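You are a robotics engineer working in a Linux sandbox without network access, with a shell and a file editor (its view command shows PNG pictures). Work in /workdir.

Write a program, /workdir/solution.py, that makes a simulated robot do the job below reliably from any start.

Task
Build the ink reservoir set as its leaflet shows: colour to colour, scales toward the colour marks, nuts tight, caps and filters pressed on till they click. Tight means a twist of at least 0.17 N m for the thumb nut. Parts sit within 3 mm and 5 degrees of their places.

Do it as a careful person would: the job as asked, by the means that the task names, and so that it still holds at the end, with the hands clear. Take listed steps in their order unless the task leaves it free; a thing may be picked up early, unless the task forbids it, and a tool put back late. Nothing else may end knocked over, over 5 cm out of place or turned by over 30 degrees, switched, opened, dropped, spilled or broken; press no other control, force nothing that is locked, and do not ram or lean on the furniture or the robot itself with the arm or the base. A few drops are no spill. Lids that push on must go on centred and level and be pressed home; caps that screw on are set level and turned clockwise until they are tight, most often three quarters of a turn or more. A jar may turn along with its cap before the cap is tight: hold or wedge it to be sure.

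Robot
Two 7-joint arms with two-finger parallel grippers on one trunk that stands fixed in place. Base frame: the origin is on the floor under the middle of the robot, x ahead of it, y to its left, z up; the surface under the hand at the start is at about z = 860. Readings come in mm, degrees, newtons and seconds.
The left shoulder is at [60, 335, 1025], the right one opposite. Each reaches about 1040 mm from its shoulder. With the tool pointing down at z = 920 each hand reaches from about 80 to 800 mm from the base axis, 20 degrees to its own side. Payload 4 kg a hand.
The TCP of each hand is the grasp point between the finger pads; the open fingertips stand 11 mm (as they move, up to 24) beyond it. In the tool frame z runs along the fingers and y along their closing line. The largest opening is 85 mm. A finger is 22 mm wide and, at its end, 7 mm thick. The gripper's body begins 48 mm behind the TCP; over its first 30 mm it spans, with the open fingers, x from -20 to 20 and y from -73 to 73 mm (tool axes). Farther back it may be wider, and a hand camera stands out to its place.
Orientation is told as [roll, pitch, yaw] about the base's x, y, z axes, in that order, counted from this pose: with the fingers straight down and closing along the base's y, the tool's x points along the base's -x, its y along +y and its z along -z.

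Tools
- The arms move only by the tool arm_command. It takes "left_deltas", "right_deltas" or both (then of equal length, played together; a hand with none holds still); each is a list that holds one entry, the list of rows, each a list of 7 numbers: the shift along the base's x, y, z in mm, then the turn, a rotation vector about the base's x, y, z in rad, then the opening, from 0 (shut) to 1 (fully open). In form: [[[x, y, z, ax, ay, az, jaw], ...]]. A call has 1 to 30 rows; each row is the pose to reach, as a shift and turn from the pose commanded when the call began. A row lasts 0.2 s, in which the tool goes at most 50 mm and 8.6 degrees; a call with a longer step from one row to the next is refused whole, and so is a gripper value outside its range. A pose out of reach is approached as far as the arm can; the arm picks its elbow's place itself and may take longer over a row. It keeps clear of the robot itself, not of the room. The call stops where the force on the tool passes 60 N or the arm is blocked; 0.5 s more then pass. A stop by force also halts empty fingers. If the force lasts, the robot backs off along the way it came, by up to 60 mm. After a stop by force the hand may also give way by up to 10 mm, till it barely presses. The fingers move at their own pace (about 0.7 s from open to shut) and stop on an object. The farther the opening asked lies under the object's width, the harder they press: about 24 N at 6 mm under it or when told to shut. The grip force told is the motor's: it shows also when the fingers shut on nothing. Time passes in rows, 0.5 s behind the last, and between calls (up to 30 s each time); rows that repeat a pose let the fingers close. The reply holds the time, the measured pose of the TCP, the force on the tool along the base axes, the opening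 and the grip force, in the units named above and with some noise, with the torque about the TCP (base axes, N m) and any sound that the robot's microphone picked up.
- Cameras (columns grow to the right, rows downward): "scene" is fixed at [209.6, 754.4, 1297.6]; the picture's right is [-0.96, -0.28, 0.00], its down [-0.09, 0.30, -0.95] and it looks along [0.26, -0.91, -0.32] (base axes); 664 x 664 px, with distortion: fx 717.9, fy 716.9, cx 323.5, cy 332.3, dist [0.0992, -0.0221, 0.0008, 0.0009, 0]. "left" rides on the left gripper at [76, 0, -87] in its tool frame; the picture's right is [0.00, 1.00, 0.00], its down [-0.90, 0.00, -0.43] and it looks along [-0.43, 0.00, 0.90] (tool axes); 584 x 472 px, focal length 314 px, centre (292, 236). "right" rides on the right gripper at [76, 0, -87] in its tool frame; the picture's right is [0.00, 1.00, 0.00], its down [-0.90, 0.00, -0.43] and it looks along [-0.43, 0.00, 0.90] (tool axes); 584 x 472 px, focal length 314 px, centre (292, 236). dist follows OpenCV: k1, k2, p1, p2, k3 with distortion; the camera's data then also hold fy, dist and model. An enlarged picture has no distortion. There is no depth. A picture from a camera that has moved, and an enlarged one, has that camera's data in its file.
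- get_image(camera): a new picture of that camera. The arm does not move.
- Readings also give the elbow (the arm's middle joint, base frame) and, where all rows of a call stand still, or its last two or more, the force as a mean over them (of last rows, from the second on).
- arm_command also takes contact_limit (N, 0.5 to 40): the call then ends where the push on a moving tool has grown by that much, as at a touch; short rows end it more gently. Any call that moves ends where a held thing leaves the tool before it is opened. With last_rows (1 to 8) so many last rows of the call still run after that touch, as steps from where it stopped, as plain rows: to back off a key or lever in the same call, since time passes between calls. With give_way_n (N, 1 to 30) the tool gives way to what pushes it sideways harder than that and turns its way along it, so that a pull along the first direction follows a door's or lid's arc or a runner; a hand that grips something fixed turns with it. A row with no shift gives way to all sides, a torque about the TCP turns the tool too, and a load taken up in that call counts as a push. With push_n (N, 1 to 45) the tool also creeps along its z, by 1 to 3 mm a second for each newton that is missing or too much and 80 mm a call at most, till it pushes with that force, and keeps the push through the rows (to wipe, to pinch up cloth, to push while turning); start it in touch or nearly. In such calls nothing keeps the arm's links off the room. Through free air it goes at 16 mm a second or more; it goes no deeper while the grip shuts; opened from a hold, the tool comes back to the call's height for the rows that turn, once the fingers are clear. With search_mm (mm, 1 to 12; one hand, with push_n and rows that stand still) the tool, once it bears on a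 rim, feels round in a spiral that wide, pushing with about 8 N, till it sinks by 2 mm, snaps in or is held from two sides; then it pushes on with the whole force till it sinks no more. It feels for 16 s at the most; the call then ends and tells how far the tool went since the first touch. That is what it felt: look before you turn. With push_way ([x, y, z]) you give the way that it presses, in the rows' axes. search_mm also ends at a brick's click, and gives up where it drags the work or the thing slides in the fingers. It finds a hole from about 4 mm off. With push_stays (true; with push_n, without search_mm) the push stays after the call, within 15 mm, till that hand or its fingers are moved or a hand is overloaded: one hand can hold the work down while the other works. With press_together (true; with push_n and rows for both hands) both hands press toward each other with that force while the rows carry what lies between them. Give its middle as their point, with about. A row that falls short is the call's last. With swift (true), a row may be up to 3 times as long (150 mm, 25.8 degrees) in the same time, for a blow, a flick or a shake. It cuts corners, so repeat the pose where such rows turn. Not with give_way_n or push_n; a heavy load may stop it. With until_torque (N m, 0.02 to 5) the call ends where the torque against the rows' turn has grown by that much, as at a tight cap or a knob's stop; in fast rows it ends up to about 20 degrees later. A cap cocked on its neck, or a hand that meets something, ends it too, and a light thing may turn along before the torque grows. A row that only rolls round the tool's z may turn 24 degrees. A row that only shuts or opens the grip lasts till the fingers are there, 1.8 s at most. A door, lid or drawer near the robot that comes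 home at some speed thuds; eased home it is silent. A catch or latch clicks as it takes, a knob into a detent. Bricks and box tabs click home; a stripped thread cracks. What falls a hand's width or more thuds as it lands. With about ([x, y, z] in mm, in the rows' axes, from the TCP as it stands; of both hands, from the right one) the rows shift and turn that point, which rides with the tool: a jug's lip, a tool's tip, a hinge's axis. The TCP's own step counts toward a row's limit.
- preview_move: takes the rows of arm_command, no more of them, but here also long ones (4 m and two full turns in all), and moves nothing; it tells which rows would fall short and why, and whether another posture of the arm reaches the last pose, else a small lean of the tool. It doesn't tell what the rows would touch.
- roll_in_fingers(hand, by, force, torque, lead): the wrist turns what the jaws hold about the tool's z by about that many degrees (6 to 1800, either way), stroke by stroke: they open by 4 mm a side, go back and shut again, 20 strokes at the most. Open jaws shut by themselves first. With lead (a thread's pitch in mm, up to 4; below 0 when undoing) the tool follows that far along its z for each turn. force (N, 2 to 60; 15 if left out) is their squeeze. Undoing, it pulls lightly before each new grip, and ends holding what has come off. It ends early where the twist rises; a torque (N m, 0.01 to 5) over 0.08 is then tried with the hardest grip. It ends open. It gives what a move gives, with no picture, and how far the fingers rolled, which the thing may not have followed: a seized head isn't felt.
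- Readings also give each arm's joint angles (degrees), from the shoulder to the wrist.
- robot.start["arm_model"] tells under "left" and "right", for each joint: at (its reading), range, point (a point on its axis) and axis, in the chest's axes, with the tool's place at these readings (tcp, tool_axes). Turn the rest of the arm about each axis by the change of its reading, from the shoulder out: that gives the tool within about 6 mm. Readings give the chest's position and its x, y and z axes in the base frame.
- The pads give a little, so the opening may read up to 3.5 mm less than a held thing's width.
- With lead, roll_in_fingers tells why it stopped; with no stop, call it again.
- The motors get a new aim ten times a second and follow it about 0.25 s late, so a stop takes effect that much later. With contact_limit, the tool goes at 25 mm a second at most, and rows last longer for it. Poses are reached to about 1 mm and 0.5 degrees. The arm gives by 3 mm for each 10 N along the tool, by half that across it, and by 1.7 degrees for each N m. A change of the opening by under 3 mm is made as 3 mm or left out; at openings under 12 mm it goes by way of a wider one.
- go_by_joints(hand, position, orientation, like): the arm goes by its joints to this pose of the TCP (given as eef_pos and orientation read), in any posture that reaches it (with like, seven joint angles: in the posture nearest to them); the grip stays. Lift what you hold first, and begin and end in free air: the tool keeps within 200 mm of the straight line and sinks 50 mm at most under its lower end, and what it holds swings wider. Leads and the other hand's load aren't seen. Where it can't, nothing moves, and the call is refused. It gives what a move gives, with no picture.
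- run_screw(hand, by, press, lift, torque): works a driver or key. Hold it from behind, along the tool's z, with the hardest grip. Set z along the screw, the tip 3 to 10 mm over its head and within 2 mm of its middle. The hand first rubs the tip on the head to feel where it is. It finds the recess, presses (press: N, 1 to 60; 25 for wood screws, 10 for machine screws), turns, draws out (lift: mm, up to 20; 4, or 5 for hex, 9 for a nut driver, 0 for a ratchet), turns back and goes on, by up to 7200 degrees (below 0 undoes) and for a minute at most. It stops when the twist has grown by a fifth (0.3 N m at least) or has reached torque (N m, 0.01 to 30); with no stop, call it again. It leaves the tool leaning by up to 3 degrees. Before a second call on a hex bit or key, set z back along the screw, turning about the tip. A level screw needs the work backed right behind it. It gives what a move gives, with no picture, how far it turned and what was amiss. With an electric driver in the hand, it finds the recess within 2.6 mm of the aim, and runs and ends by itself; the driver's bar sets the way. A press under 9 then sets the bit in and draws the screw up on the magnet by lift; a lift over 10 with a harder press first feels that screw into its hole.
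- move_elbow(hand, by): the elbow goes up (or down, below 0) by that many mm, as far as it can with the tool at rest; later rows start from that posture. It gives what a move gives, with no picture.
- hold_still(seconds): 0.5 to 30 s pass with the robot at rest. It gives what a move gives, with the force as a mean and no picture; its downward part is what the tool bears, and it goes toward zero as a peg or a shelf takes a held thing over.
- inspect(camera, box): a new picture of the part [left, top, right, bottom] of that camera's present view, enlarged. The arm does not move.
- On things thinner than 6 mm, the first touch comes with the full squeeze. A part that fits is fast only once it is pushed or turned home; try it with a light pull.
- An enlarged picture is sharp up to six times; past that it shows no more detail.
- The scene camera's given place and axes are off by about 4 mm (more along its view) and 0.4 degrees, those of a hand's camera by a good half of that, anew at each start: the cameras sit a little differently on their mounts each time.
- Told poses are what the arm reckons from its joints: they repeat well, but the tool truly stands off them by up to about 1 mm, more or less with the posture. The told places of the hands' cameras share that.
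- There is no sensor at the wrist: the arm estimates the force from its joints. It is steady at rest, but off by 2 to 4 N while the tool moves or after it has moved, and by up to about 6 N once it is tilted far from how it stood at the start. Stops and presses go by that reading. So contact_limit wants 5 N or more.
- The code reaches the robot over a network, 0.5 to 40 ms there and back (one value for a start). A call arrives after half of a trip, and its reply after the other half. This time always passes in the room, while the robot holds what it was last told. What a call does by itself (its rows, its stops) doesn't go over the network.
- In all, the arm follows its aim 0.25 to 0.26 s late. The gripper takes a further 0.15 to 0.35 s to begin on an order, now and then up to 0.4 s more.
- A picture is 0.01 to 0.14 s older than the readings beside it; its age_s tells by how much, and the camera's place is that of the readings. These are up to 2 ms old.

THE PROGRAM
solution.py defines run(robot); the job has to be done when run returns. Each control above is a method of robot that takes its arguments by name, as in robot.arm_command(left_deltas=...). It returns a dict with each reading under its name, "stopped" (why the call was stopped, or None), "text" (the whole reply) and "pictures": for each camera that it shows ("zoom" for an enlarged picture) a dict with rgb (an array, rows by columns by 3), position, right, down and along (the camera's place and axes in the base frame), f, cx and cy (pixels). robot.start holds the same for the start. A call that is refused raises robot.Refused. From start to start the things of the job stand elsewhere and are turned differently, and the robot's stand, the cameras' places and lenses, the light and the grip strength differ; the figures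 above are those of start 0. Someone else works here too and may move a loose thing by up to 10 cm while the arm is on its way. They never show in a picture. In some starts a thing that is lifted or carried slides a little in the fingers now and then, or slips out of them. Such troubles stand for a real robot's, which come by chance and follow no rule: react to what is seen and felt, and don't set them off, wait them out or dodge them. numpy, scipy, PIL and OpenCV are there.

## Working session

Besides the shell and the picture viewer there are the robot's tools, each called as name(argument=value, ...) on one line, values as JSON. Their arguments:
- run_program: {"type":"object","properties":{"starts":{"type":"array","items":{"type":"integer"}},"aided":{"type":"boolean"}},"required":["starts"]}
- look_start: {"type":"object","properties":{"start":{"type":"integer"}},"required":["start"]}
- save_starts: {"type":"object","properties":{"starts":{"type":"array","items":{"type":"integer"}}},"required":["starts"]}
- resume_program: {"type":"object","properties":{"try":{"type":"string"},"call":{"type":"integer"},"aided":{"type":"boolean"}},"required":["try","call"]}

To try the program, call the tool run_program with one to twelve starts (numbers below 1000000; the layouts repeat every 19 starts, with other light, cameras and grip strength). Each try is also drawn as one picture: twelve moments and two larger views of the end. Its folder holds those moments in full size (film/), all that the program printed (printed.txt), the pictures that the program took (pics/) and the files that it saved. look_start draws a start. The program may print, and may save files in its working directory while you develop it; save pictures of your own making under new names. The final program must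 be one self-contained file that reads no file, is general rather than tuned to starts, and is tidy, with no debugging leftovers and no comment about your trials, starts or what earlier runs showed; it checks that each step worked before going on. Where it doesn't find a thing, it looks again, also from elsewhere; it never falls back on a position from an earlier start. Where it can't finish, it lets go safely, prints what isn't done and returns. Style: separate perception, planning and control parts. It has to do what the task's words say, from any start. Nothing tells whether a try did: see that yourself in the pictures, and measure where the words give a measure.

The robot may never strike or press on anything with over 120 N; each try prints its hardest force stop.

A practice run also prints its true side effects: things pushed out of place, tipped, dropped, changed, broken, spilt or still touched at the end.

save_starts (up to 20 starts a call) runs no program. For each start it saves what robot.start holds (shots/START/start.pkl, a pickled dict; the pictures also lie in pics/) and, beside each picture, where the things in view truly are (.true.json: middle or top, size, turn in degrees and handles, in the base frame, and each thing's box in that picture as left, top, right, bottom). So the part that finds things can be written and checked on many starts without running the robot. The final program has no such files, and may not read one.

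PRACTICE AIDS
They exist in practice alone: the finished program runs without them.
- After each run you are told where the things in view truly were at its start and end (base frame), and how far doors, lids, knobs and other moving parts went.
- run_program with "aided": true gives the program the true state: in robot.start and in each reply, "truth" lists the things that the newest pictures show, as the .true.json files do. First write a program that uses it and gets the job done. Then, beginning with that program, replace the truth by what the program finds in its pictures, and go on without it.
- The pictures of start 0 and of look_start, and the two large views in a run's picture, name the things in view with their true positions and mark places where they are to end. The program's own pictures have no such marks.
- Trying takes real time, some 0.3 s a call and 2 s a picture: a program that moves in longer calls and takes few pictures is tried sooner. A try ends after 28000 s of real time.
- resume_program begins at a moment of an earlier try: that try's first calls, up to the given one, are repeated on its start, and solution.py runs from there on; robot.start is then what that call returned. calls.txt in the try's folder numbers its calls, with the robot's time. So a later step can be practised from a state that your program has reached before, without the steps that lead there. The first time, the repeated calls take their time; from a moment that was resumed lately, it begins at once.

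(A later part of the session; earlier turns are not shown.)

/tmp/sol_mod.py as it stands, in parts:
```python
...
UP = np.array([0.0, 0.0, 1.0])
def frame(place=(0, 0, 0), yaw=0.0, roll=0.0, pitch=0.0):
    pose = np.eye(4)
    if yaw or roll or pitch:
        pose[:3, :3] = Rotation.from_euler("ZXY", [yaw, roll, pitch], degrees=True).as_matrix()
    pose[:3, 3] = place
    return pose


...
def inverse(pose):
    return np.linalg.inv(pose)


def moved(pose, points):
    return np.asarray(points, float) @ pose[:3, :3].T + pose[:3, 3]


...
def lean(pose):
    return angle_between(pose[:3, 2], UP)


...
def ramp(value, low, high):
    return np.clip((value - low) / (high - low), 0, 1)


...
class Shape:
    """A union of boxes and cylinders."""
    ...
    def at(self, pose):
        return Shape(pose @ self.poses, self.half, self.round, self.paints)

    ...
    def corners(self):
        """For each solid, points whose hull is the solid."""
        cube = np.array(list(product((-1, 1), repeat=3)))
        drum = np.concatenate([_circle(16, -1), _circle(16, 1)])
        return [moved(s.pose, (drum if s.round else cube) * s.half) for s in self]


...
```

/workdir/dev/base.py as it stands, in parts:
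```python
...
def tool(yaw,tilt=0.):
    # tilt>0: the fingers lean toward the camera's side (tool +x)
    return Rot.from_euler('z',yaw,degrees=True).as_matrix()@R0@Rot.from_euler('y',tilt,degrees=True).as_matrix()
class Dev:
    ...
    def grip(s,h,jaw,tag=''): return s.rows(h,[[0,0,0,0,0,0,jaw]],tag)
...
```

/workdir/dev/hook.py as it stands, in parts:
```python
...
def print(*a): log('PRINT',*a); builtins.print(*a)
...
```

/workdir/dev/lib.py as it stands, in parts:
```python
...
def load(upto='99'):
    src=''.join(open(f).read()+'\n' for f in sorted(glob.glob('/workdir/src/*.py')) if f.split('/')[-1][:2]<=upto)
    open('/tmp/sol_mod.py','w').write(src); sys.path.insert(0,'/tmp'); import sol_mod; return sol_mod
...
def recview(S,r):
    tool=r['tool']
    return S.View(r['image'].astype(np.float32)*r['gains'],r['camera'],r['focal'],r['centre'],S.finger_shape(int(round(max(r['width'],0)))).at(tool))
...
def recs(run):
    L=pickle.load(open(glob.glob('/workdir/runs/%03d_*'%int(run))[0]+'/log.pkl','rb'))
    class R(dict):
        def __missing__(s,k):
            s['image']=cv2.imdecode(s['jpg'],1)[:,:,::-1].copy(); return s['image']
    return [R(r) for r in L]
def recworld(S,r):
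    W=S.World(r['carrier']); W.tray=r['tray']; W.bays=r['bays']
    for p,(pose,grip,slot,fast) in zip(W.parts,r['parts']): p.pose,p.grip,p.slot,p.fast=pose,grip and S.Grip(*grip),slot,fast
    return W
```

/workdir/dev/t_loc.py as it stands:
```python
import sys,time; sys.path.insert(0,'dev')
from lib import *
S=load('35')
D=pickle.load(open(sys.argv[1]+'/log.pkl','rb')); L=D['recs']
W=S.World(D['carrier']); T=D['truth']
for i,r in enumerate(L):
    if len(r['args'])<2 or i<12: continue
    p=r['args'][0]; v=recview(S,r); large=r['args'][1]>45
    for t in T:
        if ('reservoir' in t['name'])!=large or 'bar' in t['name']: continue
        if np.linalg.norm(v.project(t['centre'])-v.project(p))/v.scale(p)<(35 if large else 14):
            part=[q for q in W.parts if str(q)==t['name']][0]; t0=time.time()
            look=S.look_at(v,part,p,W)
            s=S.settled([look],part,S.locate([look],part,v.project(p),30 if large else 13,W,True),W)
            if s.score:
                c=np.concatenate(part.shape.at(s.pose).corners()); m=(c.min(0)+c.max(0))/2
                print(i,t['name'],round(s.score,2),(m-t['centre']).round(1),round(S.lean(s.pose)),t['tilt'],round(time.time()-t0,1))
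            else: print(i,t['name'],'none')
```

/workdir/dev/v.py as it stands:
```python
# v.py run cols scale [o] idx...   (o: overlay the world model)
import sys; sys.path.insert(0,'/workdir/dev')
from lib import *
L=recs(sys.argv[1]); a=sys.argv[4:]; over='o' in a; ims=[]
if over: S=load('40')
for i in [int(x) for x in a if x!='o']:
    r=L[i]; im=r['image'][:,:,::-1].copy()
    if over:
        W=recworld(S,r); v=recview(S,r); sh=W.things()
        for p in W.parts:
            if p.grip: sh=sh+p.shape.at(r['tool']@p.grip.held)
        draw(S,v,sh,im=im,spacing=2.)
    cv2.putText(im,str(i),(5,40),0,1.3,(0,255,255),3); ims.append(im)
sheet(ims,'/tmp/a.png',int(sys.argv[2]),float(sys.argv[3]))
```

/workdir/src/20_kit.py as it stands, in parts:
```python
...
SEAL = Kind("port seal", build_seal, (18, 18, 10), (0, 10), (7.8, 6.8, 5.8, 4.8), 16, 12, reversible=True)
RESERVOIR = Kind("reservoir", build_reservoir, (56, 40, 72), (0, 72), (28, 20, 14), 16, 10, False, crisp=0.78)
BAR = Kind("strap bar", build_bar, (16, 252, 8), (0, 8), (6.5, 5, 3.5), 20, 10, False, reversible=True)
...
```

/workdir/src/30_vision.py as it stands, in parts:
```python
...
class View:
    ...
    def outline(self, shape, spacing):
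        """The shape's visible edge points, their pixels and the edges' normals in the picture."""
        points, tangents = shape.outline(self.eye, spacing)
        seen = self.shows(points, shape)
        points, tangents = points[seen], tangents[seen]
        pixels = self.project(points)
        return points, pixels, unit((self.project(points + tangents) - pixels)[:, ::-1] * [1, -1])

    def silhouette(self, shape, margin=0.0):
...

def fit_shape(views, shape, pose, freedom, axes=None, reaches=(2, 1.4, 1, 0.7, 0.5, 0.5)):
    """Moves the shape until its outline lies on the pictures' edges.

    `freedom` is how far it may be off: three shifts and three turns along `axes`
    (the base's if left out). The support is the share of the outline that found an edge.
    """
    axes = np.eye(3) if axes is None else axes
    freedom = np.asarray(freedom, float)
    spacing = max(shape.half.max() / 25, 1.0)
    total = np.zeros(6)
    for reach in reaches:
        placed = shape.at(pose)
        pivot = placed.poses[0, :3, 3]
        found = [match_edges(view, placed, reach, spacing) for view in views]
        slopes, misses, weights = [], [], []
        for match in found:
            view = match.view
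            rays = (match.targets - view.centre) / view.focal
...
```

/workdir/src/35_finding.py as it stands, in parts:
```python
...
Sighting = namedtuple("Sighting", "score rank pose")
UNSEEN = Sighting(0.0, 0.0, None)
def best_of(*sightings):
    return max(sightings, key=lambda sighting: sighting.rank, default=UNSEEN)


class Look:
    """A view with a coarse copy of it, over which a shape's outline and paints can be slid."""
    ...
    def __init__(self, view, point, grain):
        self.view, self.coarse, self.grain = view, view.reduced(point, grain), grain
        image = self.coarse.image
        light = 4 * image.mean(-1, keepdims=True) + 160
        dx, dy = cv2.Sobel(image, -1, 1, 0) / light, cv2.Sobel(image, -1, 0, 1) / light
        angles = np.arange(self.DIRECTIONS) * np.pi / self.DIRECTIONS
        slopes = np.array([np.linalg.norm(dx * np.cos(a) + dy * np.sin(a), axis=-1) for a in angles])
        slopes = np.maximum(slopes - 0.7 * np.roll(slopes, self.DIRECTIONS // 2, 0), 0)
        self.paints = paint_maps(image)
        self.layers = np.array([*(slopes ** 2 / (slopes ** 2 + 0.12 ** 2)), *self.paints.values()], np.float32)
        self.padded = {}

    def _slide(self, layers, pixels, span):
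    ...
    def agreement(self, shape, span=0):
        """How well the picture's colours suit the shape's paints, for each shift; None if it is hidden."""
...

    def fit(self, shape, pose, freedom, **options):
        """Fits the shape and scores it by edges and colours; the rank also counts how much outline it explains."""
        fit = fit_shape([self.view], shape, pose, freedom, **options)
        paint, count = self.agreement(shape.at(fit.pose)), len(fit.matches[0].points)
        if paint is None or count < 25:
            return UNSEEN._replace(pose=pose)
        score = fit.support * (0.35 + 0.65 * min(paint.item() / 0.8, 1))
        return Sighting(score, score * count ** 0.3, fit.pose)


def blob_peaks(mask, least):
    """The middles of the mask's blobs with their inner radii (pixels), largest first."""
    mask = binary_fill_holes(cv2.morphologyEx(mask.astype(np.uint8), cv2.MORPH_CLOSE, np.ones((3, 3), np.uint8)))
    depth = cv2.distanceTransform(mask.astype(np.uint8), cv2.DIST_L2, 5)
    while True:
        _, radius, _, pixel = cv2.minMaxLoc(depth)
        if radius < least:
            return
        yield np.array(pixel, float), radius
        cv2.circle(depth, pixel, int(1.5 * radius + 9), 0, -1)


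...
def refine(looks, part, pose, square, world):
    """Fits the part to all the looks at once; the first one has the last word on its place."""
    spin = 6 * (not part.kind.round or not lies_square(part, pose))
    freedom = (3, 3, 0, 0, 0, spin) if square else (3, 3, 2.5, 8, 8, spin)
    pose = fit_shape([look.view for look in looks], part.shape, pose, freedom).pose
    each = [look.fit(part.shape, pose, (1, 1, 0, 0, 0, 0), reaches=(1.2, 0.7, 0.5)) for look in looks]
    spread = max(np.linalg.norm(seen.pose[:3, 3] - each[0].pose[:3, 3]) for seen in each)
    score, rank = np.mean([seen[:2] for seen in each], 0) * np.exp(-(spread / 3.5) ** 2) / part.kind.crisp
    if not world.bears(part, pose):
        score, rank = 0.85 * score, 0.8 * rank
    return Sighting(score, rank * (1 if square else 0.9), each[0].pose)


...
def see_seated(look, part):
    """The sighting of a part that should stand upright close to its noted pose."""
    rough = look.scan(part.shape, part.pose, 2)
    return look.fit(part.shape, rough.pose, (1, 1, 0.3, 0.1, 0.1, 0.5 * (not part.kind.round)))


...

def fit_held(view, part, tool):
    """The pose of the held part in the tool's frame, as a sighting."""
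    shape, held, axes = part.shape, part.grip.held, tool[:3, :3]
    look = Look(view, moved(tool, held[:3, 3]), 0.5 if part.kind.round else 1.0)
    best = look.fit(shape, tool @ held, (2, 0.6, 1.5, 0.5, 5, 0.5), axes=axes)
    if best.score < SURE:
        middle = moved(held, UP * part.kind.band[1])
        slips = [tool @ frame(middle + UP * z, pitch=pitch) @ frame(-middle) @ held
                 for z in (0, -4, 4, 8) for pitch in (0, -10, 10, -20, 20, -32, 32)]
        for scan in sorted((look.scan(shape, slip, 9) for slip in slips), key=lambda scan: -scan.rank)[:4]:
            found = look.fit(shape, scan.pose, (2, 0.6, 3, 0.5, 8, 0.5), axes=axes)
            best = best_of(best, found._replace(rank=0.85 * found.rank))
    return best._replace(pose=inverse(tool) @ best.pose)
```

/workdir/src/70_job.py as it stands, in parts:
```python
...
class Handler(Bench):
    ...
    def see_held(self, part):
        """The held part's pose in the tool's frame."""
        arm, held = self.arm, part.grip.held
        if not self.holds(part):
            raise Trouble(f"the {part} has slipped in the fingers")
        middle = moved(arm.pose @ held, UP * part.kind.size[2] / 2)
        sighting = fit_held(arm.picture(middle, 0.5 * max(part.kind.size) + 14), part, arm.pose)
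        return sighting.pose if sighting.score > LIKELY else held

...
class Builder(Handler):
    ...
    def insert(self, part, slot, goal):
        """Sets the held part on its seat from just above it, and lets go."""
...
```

run_program(starts=[0], aided=true)

```text
start 0: the program ran to its end; ended at 611 s after 418 calls; force stops 0; side effects: none; picture: runs/018_start0/film.png
truly, at the start (base frame, mm): port seal middle [402.0, 18.0, 865.0], turned -92.0 degrees; black reservoir middle [633.0, 133.0, 910.0], turned 165.0 degrees; port seal middle [411.0, -75.0, 868.0], turned -106.0 degrees; blue reservoir middle [459.0, 139.0, 910.0], turned 26.0 degrees; port seal middle [532.0, -47.0, 871.0], turned -104.0 degrees; pink reservoir middle [616.0, 215.0, 910.0], turned -88.0 degrees; port seal middle [505.0, -266.0, 871.0], turned -104.0 degrees; yellow reservoir middle [536.0, 199.0, 910.0], turned 31.0 degrees; strap bar middle [461.0, -50.0, 878.0], turned -90.0 degrees; thumb nut middle [690.0, -313.0, 867.0], turned -104.0 degrees; thumb nut middle [688.0, -263.0, 867.0], turned -62.0 degrees; black filler cap middle [637.0, -291.0, 873.0], turned 162.0 degrees; blue filler cap middle [508.0, -181.0, 873.0], turned -35.0 degrees; pink filler cap middle [572.0, -299.0, 873.0], turned 170.0 degrees; yellow filler cap middle [442.0, -320.0, 873.0], turned -103.0 degrees; black vent filter middle [411.0, -182.0, 870.0], turned -23.0 degrees
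truly, at the end (base frame, mm): black reservoir middle [310.0, 163.0, 880.0], turned 93.0 degrees; blue reservoir middle [603.0, -25.0, 915.0], turned -90.0 degrees; port seal middle [604.0, 26.0, 876.0], turned -162.0 degrees; yellow reservoir middle [603.0, -125.0, 915.0], turned -90.0 degrees; strap bar middle [461.0, -50.0, 878.0], turned -90.0 degrees; thumb nut middle [690.0, -313.0, 867.0], turned -104.0 degrees; black filler cap middle [637.0, -291.0, 873.0], turned 162.0 degrees; blue filler cap middle [508.0, -181.0, 873.0], turned -35.0 degrees; pink filler cap middle [572.0, -299.0, 873.0], turned 170.0 degrees; yellow filler cap middle [442.0, -320.0, 873.0], turned -103.0 degrees; black vent filter middle [411.0, -182.0, 870.0], turned -23.0 degrees; pink vent filter middle [520.0, -105.0, 876.0], turned -138.0 degrees; yellow vent filter middle [620.0, -237.0, 876.0], turned -51.0 degrees; folded teal t-shirt middle [561.0, -494.0, 891.0], turned -89.0 degrees; teal t-shirt middle [558.0, 380.0, 882.0], its own corners (two of the hem, then the upper outer ends) [[507.0, 357.0, 863.0], [562.0, 386.0, 862.0], [590.0, 318.0, 861.0], [514.0, 495.0, 861.0]], the middle of its top edge [603.0, 415.0, 862.0], 22% lying open; folded teal t-shirt middle [571.0, -490.0, 870.0], turned -91.0 degrees
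Trying again: the port seal does not lie as it was seen.
Trying again: the port seal has slid too far in the fingers.
Trying again: the black reservoir has slid too far in the fingers.
Trying again: the left arm was stopped: stopped in row 17 (left hand): the held thing left the tool; the commanded pose is now the measured one.
Trying again: the black reservoir has slipped in the fingers.
Trying again: the black reservoir does not lie as it was seen.
Trying again: there is no way to take the black reservoir.
Trying again: there is no way to take the black reservoir.
Trying again: there is no way to take the black reservoir.
Trying again: there is no way to take the black reservoir.
Trying again: there is no way to take the black reservoir.
Trying again: there is no way to take the black reservoir.
Trying again: there is no way to take the black reservoir.
Trying again: there is no way to take the black reservoir.
Trying again: there is no way to take the black reservoir.
Trying again: there is no way to take the black reservoir.
Giving up: a reservoir will not go to its place.
Not done: 1 x reservoir.
Not done: 1 x strap bar.
Not done: 2 x thumb nut.
Not done: 4 x filler cap.
Not done: 4 x vent filter.
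```

```bash
cd /workdir; wc runs/018_start0/log.txt; head -c 14000 runs/018_start0/log.txt
```

```text
  286  3928 24881 runs/018_start0/log.txt
  15   24  calibrate left -> [603.8, -48.8, 870.9]^0.0  (12.5s)
  29   48  calibrate right -> [603.6, -50.4, 871.0]^0.0  (13.2s)
  34   58  > survey 
  41   64    identify [530.1, -48.9, 874.9] False 0.6 -> None port seal [532.2, -45.4, 865.9]^0.0 err[0.2, 1.6, -0.1] tilt0 #13 
  42   64    identify [504.3, -265.1, 874.9] [port seal,port seal,port seal] False 0.6 -> None port seal [504.9, -264.9, 865.9]^0.0 err[-0.1, 1.1, -0.1] tilt0 #14 
  43   64    identify [441.2, -318.9, 874.9] False 0.6 -> None yellow filler cap [441.6, -319.0, 865.9]^0.0 err[-0.4, 1.0, -0.2] tilt0 #15 
  44   64    identify [682.8, -259.9, 874.9] [thumb nut,thumb nut,yellow vent filter] False 0.6 -> None thumb nut [688.0, -262.1, 859.9]^0.0 err[-0.0, 0.9, -0.0] tilt0 #16 
  45   64    identify [682.9, -310.0, 874.9] [thumb nut,yellow vent filter] False 0.6 -> None thumb nut [689.4, -312.3, 859.9]^0.0 err[-0.6, 0.7, -0.0] tilt0 #17 
  46   64    identify [613.8, -235.3, 874.9] [yellow vent filter] False 0.6 -> None yellow vent filter [620.3, -236.1, 865.9]^0.0  #18 
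  47   64    identify [508.3, -179.3, 874.9] [blue filler cap,blue vent filter] False 0.6 -> None blue filler cap [507.9, -179.7, 865.9]^0.0 err[-0.1, 1.3, -0.2] tilt0 #19 
  48   64    identify [573.1, -298.9, 874.9] [pink filler cap,pink vent filter] False 0.6 -> None pink filler cap [571.9, -298.2, 865.9]^0.0 err[-0.1, 0.8, -0.2] tilt0 #20 
  49   64    identify [516.3, -105.6, 874.9] [pink vent filter] False 0.6 -> None pink vent filter [520.3, -103.4, 865.9]^0.0  #21 
  50   64    identify [409.9, -137.2, 874.9] [black vent filter,blue vent filter] False 0.6 -> None  #22 
  51   64    identify [679.9, -106.1, 874.9] [black vent filter,blue vent filter] False 0.6 -> None  #23 
  52   64    identify [635.8, -290.3, 874.9] [black filler cap,black vent filter] False 0.6 -> None black filler cap [637.1, -290.3, 865.9]^0.0 err[0.1, 0.7, -0.2] tilt0 #24 
  56   75    check black filler cap -> True [636.9, -290.1, 865.9]^0.0 n2 err[-0.1, 0.9, -0.2] tilt0 #26 
  57   75    check pink filler cap -> True [571.8, -298.1, 865.9]^0.0 n2 err[-0.2, 0.9, -0.2] tilt0 #27 
  58   75    check yellow vent filter -> True [620.0, -236.0, 865.9]^0.0 n2  #28 
  59   75    identify [679.1, -159.3, 874.9] [blue vent filter] False 0.6 -> None blue vent filter [686.9, -156.2, 859.9]^0.0  #29 
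  60   75    identify [486.8, -371.6, 874.9] [black vent filter] False 0.6 -> None  #30 
  61   75    identify [507.8, -372.6, 874.9] [black vent filter] False 0.6 -> None  #31 
  65   80    check port seal -> True [532.0, -46.1, 865.9]^0.0 n2 err[0.0, 0.9, -0.1] tilt0 #33 
  66   80    check blue filler cap -> True [507.7, -180.4, 865.9]^0.0 n2 err[-0.3, 0.6, -0.2] tilt0 #34 
  67   80    check pink vent filter -> True [520.1, -104.3, 865.9]^0.0 n2  #35 
  68   80    identify [526.1, 175.3, 905.9] [yellow reservoir] True 0.6 -> None  #36 (4.2s)
  69   80    identify [523.5, 231.3, 905.9] [yellow reservoir] True 0.6 -> None  #37 (4.8s)
  70   80    identify [456.0, 156.3, 905.9] [blue reservoir] True 0.6 -> None blue reservoir [460.0, 142.5, 864.4]^1.2 err[0.9, 2.8, -1.8] tilt0 BAD #38 
  71   80    identify [671.5, 137.5, 905.9] [black reservoir] True 0.6 -> None black reservoir [622.1, 173.3, 893.8]^90.0 err[8.6, 7.8, -16.4] tilt0 BAD #39 (5.0s)
  72   80    identify [407.9, -74.7, 874.9] [port seal,port seal] False 0.6 -> None port seal [410.5, -74.0, 861.4]^5.7 err[-1.0, 1.0, -1.7] tilt20 #40 
  73   80    identify [401.5, 20.0, 874.9] [port seal] False 0.6 -> None port seal [401.6, 19.0, 859.9]^0.0 err[-0.4, 1.0, -0.1] tilt0 #41 
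  74   80    identify [410.7, -184.3, 874.9] [black vent filter] False 0.6 -> None black vent filter [410.6, -181.4, 859.9]^0.0 err[-0.4, 0.6, -0.1] tilt0 #42 
  78   97    check thumb nut -> True [688.0, -262.9, 859.9]^0.0 n2 err[-0.0, 0.1, -0.0] tilt0 #44 
  79   97    check blue vent filter -> True [686.7, -156.9, 859.9]^0.0 n2  #45 
  84  106    check port seal -> True [400.8, 18.0, 859.9]^0.0 n2 err[-1.2, -0.0, -0.1] tilt0 #47 
  85  106    check blue reservoir -> True [458.5, 140.3, 865.5]^0.0 n2 err[-0.5, 1.3, -0.6] tilt0 #48 
  86  106    identify [543.1, 189.3, 905.9] [yellow reservoir] True 0.6 -> None yellow reservoir [535.5, 200.3, 865.5]^0.0 err[-0.5, 1.3, -0.6] tilt0 #49 
  87  106    identify [619.9, 199.0, 905.9] [pink reservoir] True 0.6 -> None  #50 (4.6s)
  88  106    identify [638.9, 251.5, 905.9] [pink reservoir] True 0.6 -> None  #51 (4.9s)
  89  106    identify [618.4, 249.8, 905.9] [pink reservoir] True 0.6 -> None pink reservoir [616.4, 217.7, 863.8]^0.6 err[0.1, 2.5, -2.4] tilt0 #52 
  93  123    check black reservoir -> True [632.4, 133.4, 865.5]^0.0 n2 err[-0.6, 0.4, -0.6] tilt0 #54 
  93  123  > install port seal black
  93  123    plan port seal -> T3.8 left held[-0.0, 0.0, 27.5]^0.0 pick[532, -46, 893, 135, 0, 0] place[604, 26, 898, 90, 0, 0]  (3.3s)
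  98  136    check port seal -> True [531.4, -45.2, 865.9]^0.0 n3 err[-0.6, 1.8, -0.1] tilt0 #55 
 100  136    check pink vent filter -> True [519.2, -103.5, 865.9]^0.0 n3  #57 
 100  136    > take port seal [531.4, -45.2, 893.4]^0.0
 103  142      lower 893.4 10 -> -0.4 at[531.8, -45.1, 893.0]^0.1 w27.3 
 104  143    > carry port seal [603.8, 26.2, 898.4]^0.0
 106  144      fit_held port seal [531.3, -45.6, 925.2]^0.0 -> S0.46 [-0.5, 0.6, 27.5]^1.0 err[-1.5, 1.4, -0.3] tilt1 w12.7 #58 
 108  146      fit_held port seal [603.6, 26.2, 939.0]^0.1 -> S0.44 [-0.3, 1.1, 27.4]^1.8 err[-1.4, 1.6, -0.4] tilt1 w12.7 #59 
 110  147      fit_held port seal [604.9, 26.7, 923.5]^0.1 -> S0.49 [-0.2, 1.2, 27.6]^1.4 err[-1.2, 2.0, -0.2] tilt1 w12.7 #60 
 110  147    > insert port seal black [603.8, 26.2, 870.9]^0.0
 111  147      align port seal black -> [-0.0, 0.4, 0.1]^0.0  
 115  152        STOP stopped in row 8 (left hand): the force on the tool changed by as much as was asked; the commanded pose now lies on the row's line, as far a
 116  154        STOP stopped in row 3 (left hand): the force on the tool changed by as much as was asked; the commanded pose now lies on the row's line, as far a
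 116  154      lower 898.1 10 -> 9.0 at[604.9, 25.4, 907.1]^1.4 w12.7 (4.3s)
 117  166        STOP stopped in row 5 (left hand): it sank and bears again, or is held from two sides; the commanded pose is now the measured one
 117  166      push 12 -> None at[602.9, 26.9, 897.5]^0.9 w17.1 (18.7s)
 120  169      > confirm port seal black
 121  169        see_seated port seal -> S0.91 [603.8, 27.4, 871.1]^0.0 err[-0.2, 2.4, 0.1] tilt0 #62 
 121  169  > install port seal blue
 121  169    plan port seal -> T7.7 left held[-3.0, 0.0, 27.5]^0.0 pick[405, -74, 888, 0, -6, 0] place[604, -26, 898, 90, 0, 0]  (6.2s)
 127  182    check port seal -> True [412.3, -74.2, 864.6]^19.5 n2 err[-0.3, 0.8, 1.2] tilt20 #63 
 129  182    check black vent filter -> True [411.8, -181.8, 860.0]^0.0 n2 err[0.8, 0.2, -0.0] tilt0 #65 
 129  182  PRINT Trying again: the port seal does not lie as it was seen.
 129  182  > install port seal pink
 129  182    plan port seal -> T6.7 left held[-0.7, 0.0, 28.4]^10.0 pick[399, -74, 890, 180, 30, 0] place[604, -69, 899, 90, 10, 0]  (6.1s)
 135  200    check port seal -> True [412.3, -73.2, 864.5]^20.1 n3 err[-0.4, 1.8, 1.2] tilt20 #66 
 137  200    check strap bar -> True [463.6, -53.2, 867.2]^11.3 n1 err[1.8, -3.2, -6.9] tilt0 BAD #68 
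 137  200    > take port seal [398.7, -73.0, 889.5]^30.1
 140  205      lower 889.5 10 -> -0.3 at[398.8, -72.8, 889.2]^30.3 w26.4 
 141  207    > carry port seal [603.8, -69.2, 899.1]^10.0
 143  208      fit_held port seal [398.5, -72.5, 921.5]^30.3 -> S0.52 [0.3, 0.6, 27.8]^6.5 err[-0.3, -0.3, 2.2] tilt23 w12.7 #69 
 145  212      fit_held port seal [604.0, -69.8, 955.6]^9.8 -> S0.40 [0.2, 1.6, 27.6]^6.9 err[-2.7, 0.6, 2.4] tilt12 BAD w12.7 #70 
 147  213      fit_held port seal [604.1, -69.1, 924.8]^10.3 -> S0.50 [1.2, -0.8, 23.8]^14.0 err[-0.1, -0.9, 6.6] tilt13 BAD w12.7 #71 
 147  213  PRINT Trying again: the port seal has slid too far in the fingers.
 147  213  > put_down port seal
 147  213    > carry port seal [301.0, 34.8, 888.0]^14.0
 149  214      fit_held port seal [603.4, -69.2, 957.0]^10.2 -> S0.44 [-3.0, -0.9, 31.1]^11.7 err[0.4, 2.1, -1.2] tilt13 w12.7 #72 
 151  218      fit_held port seal [308.1, 42.9, 923.7]^11.7 -> S0.40 [-2.2, -0.6, 31.4]^10.5 err[1.0, 0.3, -2.5] tilt12 w12.7 #73 
 153  219      fit_held port seal [306.9, 41.0, 915.8]^11.8 -> S0.38 [-1.9, -0.5, 31.3]^10.4 err[0.5, 0.7, -2.3] tilt12 w12.7 #74 
 154  222    lower 890.6 6 -> 0.4 at[307.1, 40.8, 891.0]^11.8 w12.7 
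 158  224    check port seal -> True [301.7, 39.6, 860.6]^0.1 n1 err[-0.3, 0.6, 0.5] tilt0 #75 
 158  224  > install port seal yellow
 158  224    plan port seal -> T4.2 right held[-0.0, 0.0, 27.5]^0.0 pick[505, -265, 893, -90, 0, 0] place[604, -123, 898, -90, 0, 0]  
 165  239    check port seal -> True [504.6, -265.1, 865.9]^0.0 n2 err[-0.4, 0.9, -0.1] tilt0 #76 
 167  239    check blue filler cap -> True [507.7, -179.6, 865.9]^0.0 n3 err[-0.3, 1.4, -0.2] tilt0 #78 
 167  239    > take port seal [504.6, -265.1, 893.4]^0.0
 171  244      lower 893.4 10 -> -1.1 at[504.0, -265.1, 892.3]^0.1 w27.6 
 172  246    > carry port seal [603.8, -123.4, 898.5]^0.0
 174  247      fit_held port seal [504.9, -265.4, 925.1]^0.2 -> S0.45 [-0.5, -0.8, 27.7]^0.8 err[-1.0, 0.1, 0.4] tilt2 w12.7 #79 
 176  249      fit_held port seal [603.9, -123.2, 1035.5]^0.3 -> S0.43 [-0.8, -1.0, 27.9]^0.6 err[-1.2, -0.2, -0.5] tilt2 w12.7 #80 
 178  251      fit_held port seal [603.1, -123.5, 922.8]^0.4 -> S0.53 [-0.7, -1.1, 28.2]^0.3 err[-1.0, -0.1, -0.5] tilt2 w12.7 #81 
 178  251    > insert port seal yellow [603.8, -123.4, 871.0]^0.0
 179  251      align port seal yellow -> [-0.5, -0.3, 0.0]^0.0  
 183  256        STOP stopped in row 7 (right hand): the force on the tool changed by as much as was asked; the commanded pose now lies on the row's line, as far 
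 184  257        STOP stopped in row 3 (right hand): the force on the tool changed by as much as was asked; the commanded pose now lies on the row's line, as far 
 184  257      lower 898.7 10 -> 8.7 at[604.4, -122.3, 907.4]^0.3 w12.7 (3.8s)
 185  275      push 12 -> None at[603.6, -122.7, 905.3]^0.5 w15.2 (28.9s)
 188  276      fit_held port seal [601.8, -122.3, 918.1]^0.4 -> S0.88 [-0.6, -0.8, 25.6]^1.4 err[-1.1, 1.1, 0.4] tilt1 w17.1 #83 
 189  276      align port seal yellow -> [-0.1, 0.4, -0.0]^0.0  
 193  281      lower 896.1 10 -> 1.4 at[604.4, -123.5, 897.5]^1.1 w17.1 
 196  284      > confirm port seal yellow
 197  284        see_seated port seal -> S0.90 [603.8, -124.0, 871.2]^0.0 err[-0.2, 1.0, 0.1] tilt0 #85 
 197  284  > install port seal blue
 197  284    plan port seal -> T4.0 right held[-0.0, 0.0, 27.5]^0.0 pick[401, 18, 887, -180, 0, 0] place[603, -24, 898, -270, 0, 0]  
 203  294    check port seal -> True [401.0, 19.2, 860.0]^0.0 n2 err[-1.0, 1.2, -0.0] tilt0 #86 
 205  294    check strap bar -> True [460.5, -48.3, 874.0]^0.0 n2 err[-0.5, 1.7, 0.0] tilt0 #88 
 205  294    > take port seal [401.0, 19.2, 887.5]^0.0
 209  300      lower 887.5 10 -> -0.0 at[400.9, 19.3, 887.5]^0.3 w26.4 
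 210  301    > carry port seal [603.1, -24.1, 898.5]^0.0
 212  302      fit_held port seal [400.9, 19.9, 919.8]^0.3 -> S0.49 [0.3, 0.8, 27.9]^0.7 err[-1.0, 0.0, -0.2] tilt0 w12.7 #89 
 214  306      fit_held port seal [603.3, -24.3, 955.0]^0.2 -> S0.50 [0.7, 1.0, 28.1]^1.2 err[-0.8, 2.0, -0.1] tilt0 w12.7 #90 
 216  307      fit_held port seal [603.5, -24.4, 923.7]^0.3 -> S0.57 [0.1, 1.2, 27.9]^0.5 err[-1.6, 2.5, -0.3] tilt1 BAD w12.7 #91 
 216  307    > insert port seal blue [603.1, -24.1, 871.0]^0.0
 217  307      align port seal blue -> [0.2, 1.0, -0.0]^0.0  
 220  311        STOP stopped in row 8 (right hand): the force on the tool changed by as much as was asked; the commanded pose now lies on the row's line, as far 
 221  313        STOP stopped in row 3 (right hand): the force on the tool changed by as much as was asked; the commanded pose now lies on the row's line, as far 
 221  313      lower 898.4 10 -> 9.1 at[604.5, -24.3, 907.5]^0.4 w12.7 (3.8s)
 222  326        STOP stopped in row 5 (right hand): it sank and bears again, or is held from two sides; the commanded pose is now the measured one
 222  326      push 12 -> None at[603.1, -21.1, 897.8]^0.3 w17.1 (17.7s)
 225  328      > confirm port seal blue
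 226  328        see_seated port seal -> S0.86 [602.9, -22.5, 871.1]^0.0 err[-0.1, 1.5, 0.1] tilt0 #93 
 226  328  > install port seal pink
 226  328    plan port seal -> T3.7 right held[-0.0, 0.0, 27.5]^0.0 pick[302, 40, 888, -270, 0, 0] place[603, -74, 898, -270, 0, 0]  (3.8s)
 232  338    check port seal -> True [301.7, 39.9, 860.6]^0.1 n2 err[-0.3, 0.9, 0.5] tilt0 #94 
 233  338    > take port seal [301.7, 39.9, 888.1]^0.1
 237  343      lower 888.1 10 -> -0.3 at[301.7, 39.9, 887.8]^0.2 w26.4 
 238  344    > carry port seal [603.2, -73.7, 898.5]^0.0
 240  346      fit_held port seal [302.1, 39.6, 927.7]^0.1 -> S0.42 [-0.3, -0.6, 27.7]^0.3 err[0.6, 1.9, -1.1] tilt1 w12.7 #96 
 242  349      fit_held port seal [603.2, -72.8, 955.1]^0.2 -> S0.52 [-0.1, -0.6, 27.6]^0.4 err[0.8, 1.4, -0.6] tilt1 w12.7 #97 
 244  350      fit_held port seal [603.1, -73.8, 924.1]^0.1 -> S0.57 [-0.5, -0.8, 27.5]^0.3 err[0.9, 1.7, -0.4] tilt1 w12.7 #98 
 244  350    > insert port seal pink [603.2, -73.7, 871.0]^0.0
 245  350      align port seal pink -> [0.1, 1.0, -0.0]^0.0  
 249  355        STOP stopped in row 8 (right hand): the force on the tool changed by as much as was asked; the commanded pose now lies on the row's line, as far 
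 250  357        STOP stopped in row 3 (right hand): the force on the tool changed by as much as was asked; the commanded pose now lies on the row's line, as far 
 250  357      lower 897.9 10 -> 8.9 at[602.6, -73.6, 906.8]^0.6 w12.7 (4.2s)
 251  364        STOP stopped in row 5 (right hand): it sank and bears again, or is held from two sides; the commanded pose is now
```

```bash
cd /workdir; grep -v "the force on the tool changed" runs/018_start0/log.txt | awk '$1>255 && $1<345' | cut -c1-190 | head -48; python3 dev/v.py 18 4 .55 o 58 60 71 81 83 62 61 98
```

```text
 263  384    check black reservoir -> True [631.9, 134.6, 865.5]^0.0 n3 err[-1.1, 1.6, -0.5] tilt0 #101 
 265  384    check yellow reservoir -> True [535.8, 199.9, 865.5]^0.0 n2 err[-0.2, 0.9, -0.5] tilt0 #103 
 265  384    > take black reservoir [628.5, 135.5, 943.4]^10.0
 269  394      lower 943.4 10 -> -0.1 at[628.9, 135.7, 943.3]^10.0 w67.3 
 270  396    > carry black reservoir [603.5, 23.7, 948.8]^10.0
 272  398      fit_held black reservoir [628.0, 135.3, 975.5]^10.0 -> S0.53 [-10.6, -0.6, 78.1]^9.5 err[-1.1, 1.2, -1.5] tilt0 w56.1 #104 
 274  400      fit_held black reservoir [559.4, 136.6, 1035.5]^10.2 -> S0.65 [-37.4, -1.4, 67.4]^30.4 err[-16.3, 6.2, -1.2] tilt0 BAD w56.1 #105 
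 274  400  PRINT Trying again: the black reservoir has slid too far in the fingers.
 274  400  > put_down black reservoir
 274  400    > carry black reservoir [305.1, 39.3, 936.6]^30.4
 276  401      fit_held black reservoir [559.4, 135.2, 1068.2]^10.2 -> S0.58 [-37.1, -1.3, 67.1]^30.4 err[-16.1, 5.8, -1.1] tilt0 BAD w56.1 #106 
 277  406      STOP stopped in row 17 (left hand): the held thing left the tool; the commanded pose is now the measured one
 277  406  PRINT Trying again: the left arm was stopped: stopped in row 17 (left hand): the held thing left the tool; the commanded pose is now the measured one.
 277  406  > put_down black reservoir
 277  406    > carry black reservoir [305.3, 39.2, 936.2]^30.4
 278  407  PRINT Trying again: the black reservoir has slipped in the fingers.
 278  407  > install reservoir yellow
 278  407    plan yellow reservoir -> T1.6 left held[-7.6, 0.0, 63.5]^10.0 pick[533, 198, 929, 211, 10, 0] place[603, -119, 935, 90, 10, 0]  
 284  414    check yellow reservoir -> True [534.7, 199.9, 865.5]^0.0 n3 err[-1.3, 0.9, -0.5] tilt0 #107 
 286  414    check pink reservoir -> True [615.0, 216.3, 865.5]^0.0 n2 err[-1.1, 1.3, -0.5] tilt0 #109 
 287  414    identify [359.0, 161.7, 905.9] [black reservoir] True 0.6 -> None black reservoir [317.2, 162.8, 859.5]^0.0 err[7.2, -0.2, 23.5] tilt90 BAD #110 
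 287  414    > take yellow reservoir [531.7, 198.1, 929.4]^10.0
 291  426      lower 929.4 10 -> -0.5 at[532.3, 198.5, 928.9]^9.8 w66.7 
 292  428    > carry yellow reservoir [603.2, -119.3, 934.8]^10.0
 294  430      fit_held yellow reservoir [531.8, 198.0, 953.2]^9.8 -> S0.66 [-8.2, -1.1, 63.4]^9.3 err[-1.6, 1.0, -1.0] tilt0 w56.1 #111 
 296  432      fit_held yellow reservoir [507.3, 74.8, 956.3]^10.2 -> S0.65 [-8.9, -0.6, 63.8]^9.1 err[-1.8, 2.3, -1.4] tilt0 w56.1 #112 
 298  435      fit_held yellow reservoir [602.6, -121.5, 960.0]^8.8 -> S0.64 [-8.4, -0.6, 63.9]^8.9 err[0.0, 2.0, -1.5] tilt1 w56.1 #113 
 298  435    > insert yellow reservoir yellow [603.1, -122.8, 870.9]^0.0
 299  435      align yellow reservoir yellow -> [0.5, -1.4, -0.0]^0.0  
 301  438      lower 934.9 10 -> -0.1 at[603.8, -121.9, 934.8]^9.0 w56.1 
 304  442      > confirm yellow reservoir yellow
 305  442        see_seated yellow reservoir -> S0.67 [603.2, -124.1, 870.9]^0.1 err[0.1, 0.9, -0.2] tilt0 #115 
 305  442  > install reservoir black
 305  442    plan black reservoir -> T0.3 left held[-7.6, 0.0, 63.5]^10.0 pick[314, 162, 923, 184, 10, 0] place[604, 30, 935, 90, 10, 0]  
 309  448    check black reservoir -> True [310.3, 119.7, 879.5]^90.0 n2 err[-0.7, 0.6, -0.5] tilt90 #116 (4.6s)
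 310  448  PRINT Trying again: the black reservoir does not lie as it was seen.
 310  448  > install reservoir blue
 310  448    plan blue reservoir -> T0.4 left held[-7.6, 0.0, 63.5]^10.0 pick[455, 139, 929, 206, 10, 0] place[604, -20, 935, 90, 10, 0]  
 315  458    check blue reservoir -> True [457.7, 140.1, 865.5]^0.0 n3 err[-1.3, 1.1, -0.5] tilt0 #118 
 316  458    > take blue reservoir [454.5, 138.5, 929.4]^10.0
 320  468      lower 929.4 10 -> -1.3 at[454.6, 138.7, 928.1]^10.0 w66.7 
 321  470    > carry blue reservoir [603.9, -20.1, 934.8]^10.0
 323  471      fit_held blue reservoir [454.2, 137.9, 960.6]^10.1 -> S0.67 [-7.5, -0.2, 70.1]^8.2 err[-0.8, 1.1, -1.3] tilt2 w56.1 #120 
 325  472      fit_held blue reservoir [454.1, 138.0, 968.8]^10.1 -> S0.65 [-7.7, -0.2, 71.2]^7.6 err[-1.3, 1.3, -2.3] tilt2 w56.1 #121 
 327  476      fit_held blue reservoir [603.2, -21.3, 974.7]^8.2 -> S0.64 [-8.4, 0.1, 70.9]^7.5 err[-0.2, 2.3, -0.8] tilt0 w56.1 #122 
 329  477      fit_held blue reservoir [603.1, -20.3, 965.8]^8.2 -> S0.64 [-7.6, 0.5, 70.7]^7.3 err[0.1, 1.7, -1.5] tilt0 w56.1 #123 
 329  477    > insert blue reservoir blue [603.9, -23.6, 870.9]^0.0
 330  477      align blue reservoir blue -> [-0.5, -1.1, 0.0]^0.0  
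```

View /tmp/a.png

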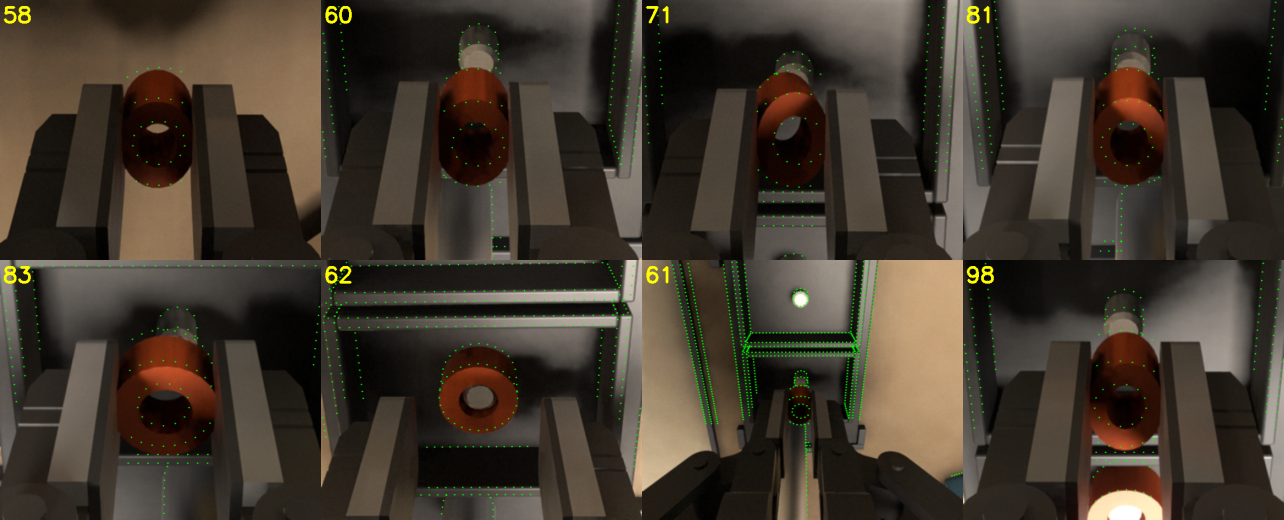

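```bash
cd /workdir; python3 dev/v.py 18 4 .55 o 104 105 106 111 113 120 110 116
```

```text
(no output)
```

View /tmp/a.png

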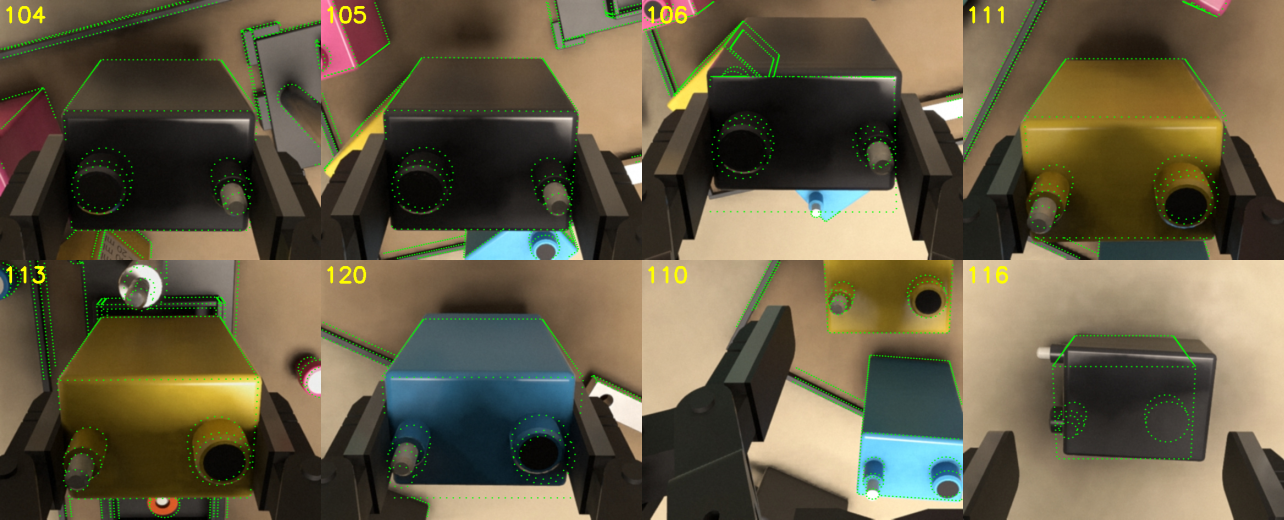

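```bash
cd /workdir; tail -1 runs/018_start0/log.txt; python3 - <<'EOF'
s=open('src/35_finding.py').read()
a=s.index("    def fit(self, shape, pose"); b=s.index("def blob_peaks")
s=s[:a]+'''    def overflow(self, shape):
        """How much of the shape's main paint shows just outside it, where nothing known could account for it."""
        view = self.coarse
        if self.covered is None:
            self.covered = view.silhouette(view.hand + view.others, 1.5)
        ring = view.silhouette(shape, 4.5) & ~view.silhouette(shape, 1.8)
        return self.paints[shape.paints[0]][ring & ~self.covered].sum() / max(ring.sum(), 1)

    def fit(self, shape, pose, freedom, crisp=1.0, **options):
        """Fits the shape and scores it by edges and colours; the rank also counts how much outline it explains."""
        fit = fit_shape([self.view], shape, pose, freedom, **options)
        placed, count = shape.at(fit.pose), len(fit.matches[0].points)
        paint = self.agreement(placed)
        if paint is None or count < 25:
            return UNSEEN._replace(pose=pose)
        in_sight = count / len(shape.at(fit.pose).outline(self.view.eye, edge_spacing(shape))[0])
        score = (fit.support / crisp * (0.35 + 0.65 * min(paint.item() / 0.8, 1))
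                 * ramp(in_sight, 0.05, 0.35) * max(1 - 2 * self.overflow(placed), 0))
        return Sighting(score, score * count ** 0.4, fit.pose)


'''+s[b:]
s=s.replace("        self.padded = {}\n","        self.padded, self.covered = {}, None\n")
s=s.replace("each = [look.fit(part.shape, pose, (1, 1, 0, 0, 0, 0), reaches=(1.2, 0.7, 0.5)) for look in looks]","each = [look.fit(part.shape, pose, (1, 1, 0, 0, 0, 0), part.kind.crisp, reaches=(1.2, 0.7, 0.5)) for look in looks]")
s=s.replace(" * np.exp(-(spread / 3.5) ** 2) / part.kind.crisp"," * np.exp(-(spread / 3.5) ** 2)")
s=s.replace("(1, 1, 0.3, 0.1, 0.1, 0.5 * (not part.kind.round)))","(1, 1, 0.3, 0.1, 0.1, 0.5 * (not part.kind.round)), part.kind.crisp)")
a=s.index("def fit_held(")
s=s[:a]+'''def fit_held(view, part, tool, width):
    """The pose of the held part in the tool's frame, as a sighting."""
    shape, held, axes, crisp = part.shape, part.grip.held, tool[:3, :3], part.kind.crisp
    if part.kind is SEAL:
        shape = Shape(shape.poses, shape.half * [1, min(width / SEAL.size[1], 1), 1], shape.round, shape.paints)
    look = Look(view, moved(tool, held[:3, 3]), 0.5 if part.kind.round else 1.0)
    best = look.fit(shape, tool @ held, (2, 0.6, 1.5, 0.5, 3, 0), crisp, axes=axes)
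    if best.score < 0.7:
        middle = moved(held, UP * part.kind.band[1])
        slips = [tool @ frame(middle + UP * z, pitch=pitch) @ frame(-middle) @ held
                 for z in (0, -4, 4, 8) for pitch in (0, -10, 10, -20, 20, -32, 32)]
        for scan in sorted((look.scan(shape, slip, 9) for slip in slips), key=lambda scan: -scan.rank)[:4]:
            found = look.fit(shape, scan.pose, (2, 0.6, 3, 0.5, 8, 0), crisp, axes=axes)
            best = best_of(best, found._replace(rank=0.8 * found.rank))
    return best._replace(pose=inverse(tool) @ best.pose)
'''
open('src/35_finding.py','w').write(s)
s=open('src/30_vision.py').read()
s=s.replace("    spacing = max(shape.half.max() / 25, 1.0)\n","    spacing = edge_spacing(shape)\n")
s=s.replace('''def fit_shape(''','''def edge_spacing(shape):
    return max(shape.half.max() / 25, 1.0)


def fit_shape(''')
open('src/30_vision.py','w').write(s)
s=open('src/70_job.py').read()
s=s.replace("+ 14), part, arm.pose)","+ 14), part, arm.pose, arm.width)")
open('src/70_job.py','w').write(s)
s=open('src/20_kit.py').read()
s=s.replace("(28, 20, 14), 16","(36, 28, 20), 16")
open('src/20_kit.py','w').write(s)
EOF
cat > dev/t_held.py <<'EOF'
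import sys,time; sys.path.insert(0,'/workdir/dev')
from lib import *
S=load('40'); f=lambda a:np.round(a,1).tolist()
for run in sys.argv[1:]:
  L=recs(run)
  for i,r in enumerate(L):
    if 'fit_held' in r['stack'] or not r['args'] or 'align' in r['stack']: continue
    W=recworld(S,r); p=[p for p in W.parts if p.grip]
    if not p: continue
    p=p[0]; t0=time.time(); s=S.fit_held(recview(S,r),p,r['tool'],r['width'])
    pose=r['tool']@s.pose; c=np.concatenate(p.shape.at(pose).corners()); m=(c.min(0)+c.max(0))/2
    ts=[t for t in r['truth'] or [] if t['name']==str(p)]; t=min(ts,key=lambda t:np.linalg.norm(m-t['centre'])) if ts else None
    print(i,p,'%.2f'%s.score,f(s.pose[:3,3]),t and f(m-t['centre']),round(S.lean(pose),1),t and t['tilt'])
EOF
python3 dev/t_held.py 18;  python3 dev/t_loc.py runs/017_start0 | cut -c1-50
```

```text
 418  611  END real 565 s
58 port seal 0.76 [0.1, -0.2, 26.7] [-0.5, 1.5, 0.5] 0.6 1
59 port seal 0.75 [0.5, 0.3, 26.3] [-0.7, 0.8, 0.6] 1.1 1
60 port seal 0.79 [0.4, 0.3, 26.6] [-0.4, 1.4, 0.8] 1.0 1
69 port seal 0.68 [0.4, -0.4, 27.4] [-0.3, 0.7, 2.6] 22.9 23
70 port seal 0.52 [-0.1, 0.5, 27.6] [-1.6, 0.8, 2.3] 2.0 12
71 port seal 0.57 [0.0, 0.7, 27.6] [-1.6, 0.1, 2.6] 2.2 13
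72 port seal 0.47 [1.2, 0.3, 25.8] [-0.9, -0.8, 4.8] 1.6 13
73 port seal 0.54 [-2.5, 0.2, 31.3] [1.2, 1.2, -2.5] 0.4 12
74 port seal 0.51 [-2.1, 0.3, 31.1] [0.6, 1.5, -2.1] 0.9 12
79 port seal 0.76 [0.2, -0.2, 26.5] [-0.4, 0.9, 1.5] 0.3 2
80 port seal 0.79 [-0.3, -1.0, 27.0] [-1.1, 0.4, 0.4] 1.0 2
81 port seal 0.86 [0.2, -0.7, 26.9] [-0.5, 0.8, 0.8] 0.2 2
83 port seal 0.83 [0.0, -0.7, 24.8] [-1.0, 1.7, 1.3] 1.8 1
89 port seal 0.82 [0.9, -0.0, 27.0] [-0.3, 0.8, 0.7] 0.2 0
90 port seal 0.81 [1.6, 0.3, 26.8] [-0.1, 1.1, 1.2] 1.0 0
91 port seal 0.82 [1.0, 0.3, 26.7] [-0.7, 1.6, 0.9] 0.5 1
96 port seal 0.72 [0.4, 0.2, 26.8] [-0.1, 1.2, -0.2] 0.5 1
97 port seal 0.85 [0.9, 0.3, 26.3] [-0.0, 0.3, 0.7] 0.6 1
98 port seal 0.76 [0.2, 0.2, 26.4] [-0.1, 1.0, 0.6] 0.4 1
104 black reservoir 0.49 [-10.5, -0.6, 78.0] [-1.1, 1.2, -1.3] 0.6 0
105 black reservoir 0.67 [-10.9, -0.6, 78.2] [-1.9, 1.6, -1.8] 1.1 0
106 black reservoir 0.70 [-10.8, -0.6, 78.3] [-1.9, 1.3, -2.1] 1.0 0
111 yellow reservoir 0.83 [-8.2, -1.2, 63.3] [-1.5, 1.0, -0.7] 0.5 0
112 yellow reservoir 0.81 [-8.9, -0.5, 63.8] [-1.8, 2.2, -1.3] 1.0 0
113 yellow reservoir 0.83 [-8.4, -0.6, 63.9] [0.0, 2.0, -1.5] 0.4 1
120 blue reservoir 0.86 [-7.5, -0.2, 70.1] [-0.8, 1.1, -1.2] 2.0 2
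121 blue reservoir 0.83 [-7.7, -0.2, 71.2] [-1.3, 1.3, -2.3] 2.6 2
122 blue reservoir 0.83 [-8.4, 0.2, 70.9] [-0.3, 2.3, -0.8] 0.7 0
123 blue reservoir 0.86 [-7.7, 0.5, 70.9] [0.1, 1.7, -1.7] 0.9 0
128 pink reservoir 0.84 [-8.6, 0.3, 65.4] [-0.6, 2.5, -1.6] 0.8 0
129 pink reservoir 0.79 [-8.5, 0.1, 65.2] [0.2, 2.2, -1.0] 0.2 0
130 pink reservoir 0.60 [-8.3, 0.6, 65.6] [0.4, 1.9, -1.0] 0.3 0
131 pink reservoir 0.56 [-9.1, 0.4, 64.8] [0.4, 1.8, -1.0] 1.0 1
15 port seal 0.95 [-0.3 -0.4  0. ] 0 0 0.1
16 port seal 0.86 [0.2 0.2 0. ] 0 0 0.1
18 yellow filler cap 0.88 [-0.5 -0.3 -0. ] 0 0 0.1
19 thumb nut 0.6 [-0.2 -0.7  0.1] 0 0 0.1
20 thumb nut 0.61 [-0.8 -0.9  0.1] 0 0 0.1
22 blue filler cap 0.91 [-0.2 -0.2 -0. ] 0 0 0.1
25 pink filler cap 0.83 [-0.2 -0.5 -0. ] 0 0 0.1
30 black filler cap 0.74 [-0.1 -0.6 -0. ] 0 0 0.2
54 yellow reservoir 0.57 [ 2.2  3.6 -3.1] 1 0 0.9
55 yellow reservoir 0.1 [ 9.4 30.8 -0.4] 0 0 0.7
56 blue reservoir 0.58 [-0.4  0.8 -0.4] 0 0 0.8
57 yellow reservoir 0.58 [ 2.1  3.4 -2.9] 1 0 0.9
58 yellow reservoir 0.1 [-2.6  5.9 -0.4] 0 0 0.8
61 port seal 0.79 [-1.7 -0.5 -3. ] 0 20 0.1
62 port seal 0.81 [-0.6 -0.6  0. ] 0 0 0.1
73 black reservoir 0.7 [ 0.1  0.9 -0.4] 0 0 0.8
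75 yellow reservoir 0.76 [-0.3  1.  -0.4] 0 0 0.9
76 blue reservoir 0.78 [-0.7  0.9 -0.4] 0 0 0.8
78 pink reservoir 0.64 [-0.2  1.5 -1.4] 1 0 1.0
81 thumb nut 0.18 [-0.6 -0.4  0.1] 0 0 0.1
82 thumb nut 0.66 [-1.7 -1.1  1.8] 5 0 0.1
85 yellow reservoir 0.49 [ 0.2 -1.3 -0.4] 0 0 1.1
86 pink reservoir 0.48 [ 0.2 -1.5 -0.4] 0 0 1.0
88 yellow reservoir 0.77 [-0.2  1.  -0.4] 0 0 0.9
```

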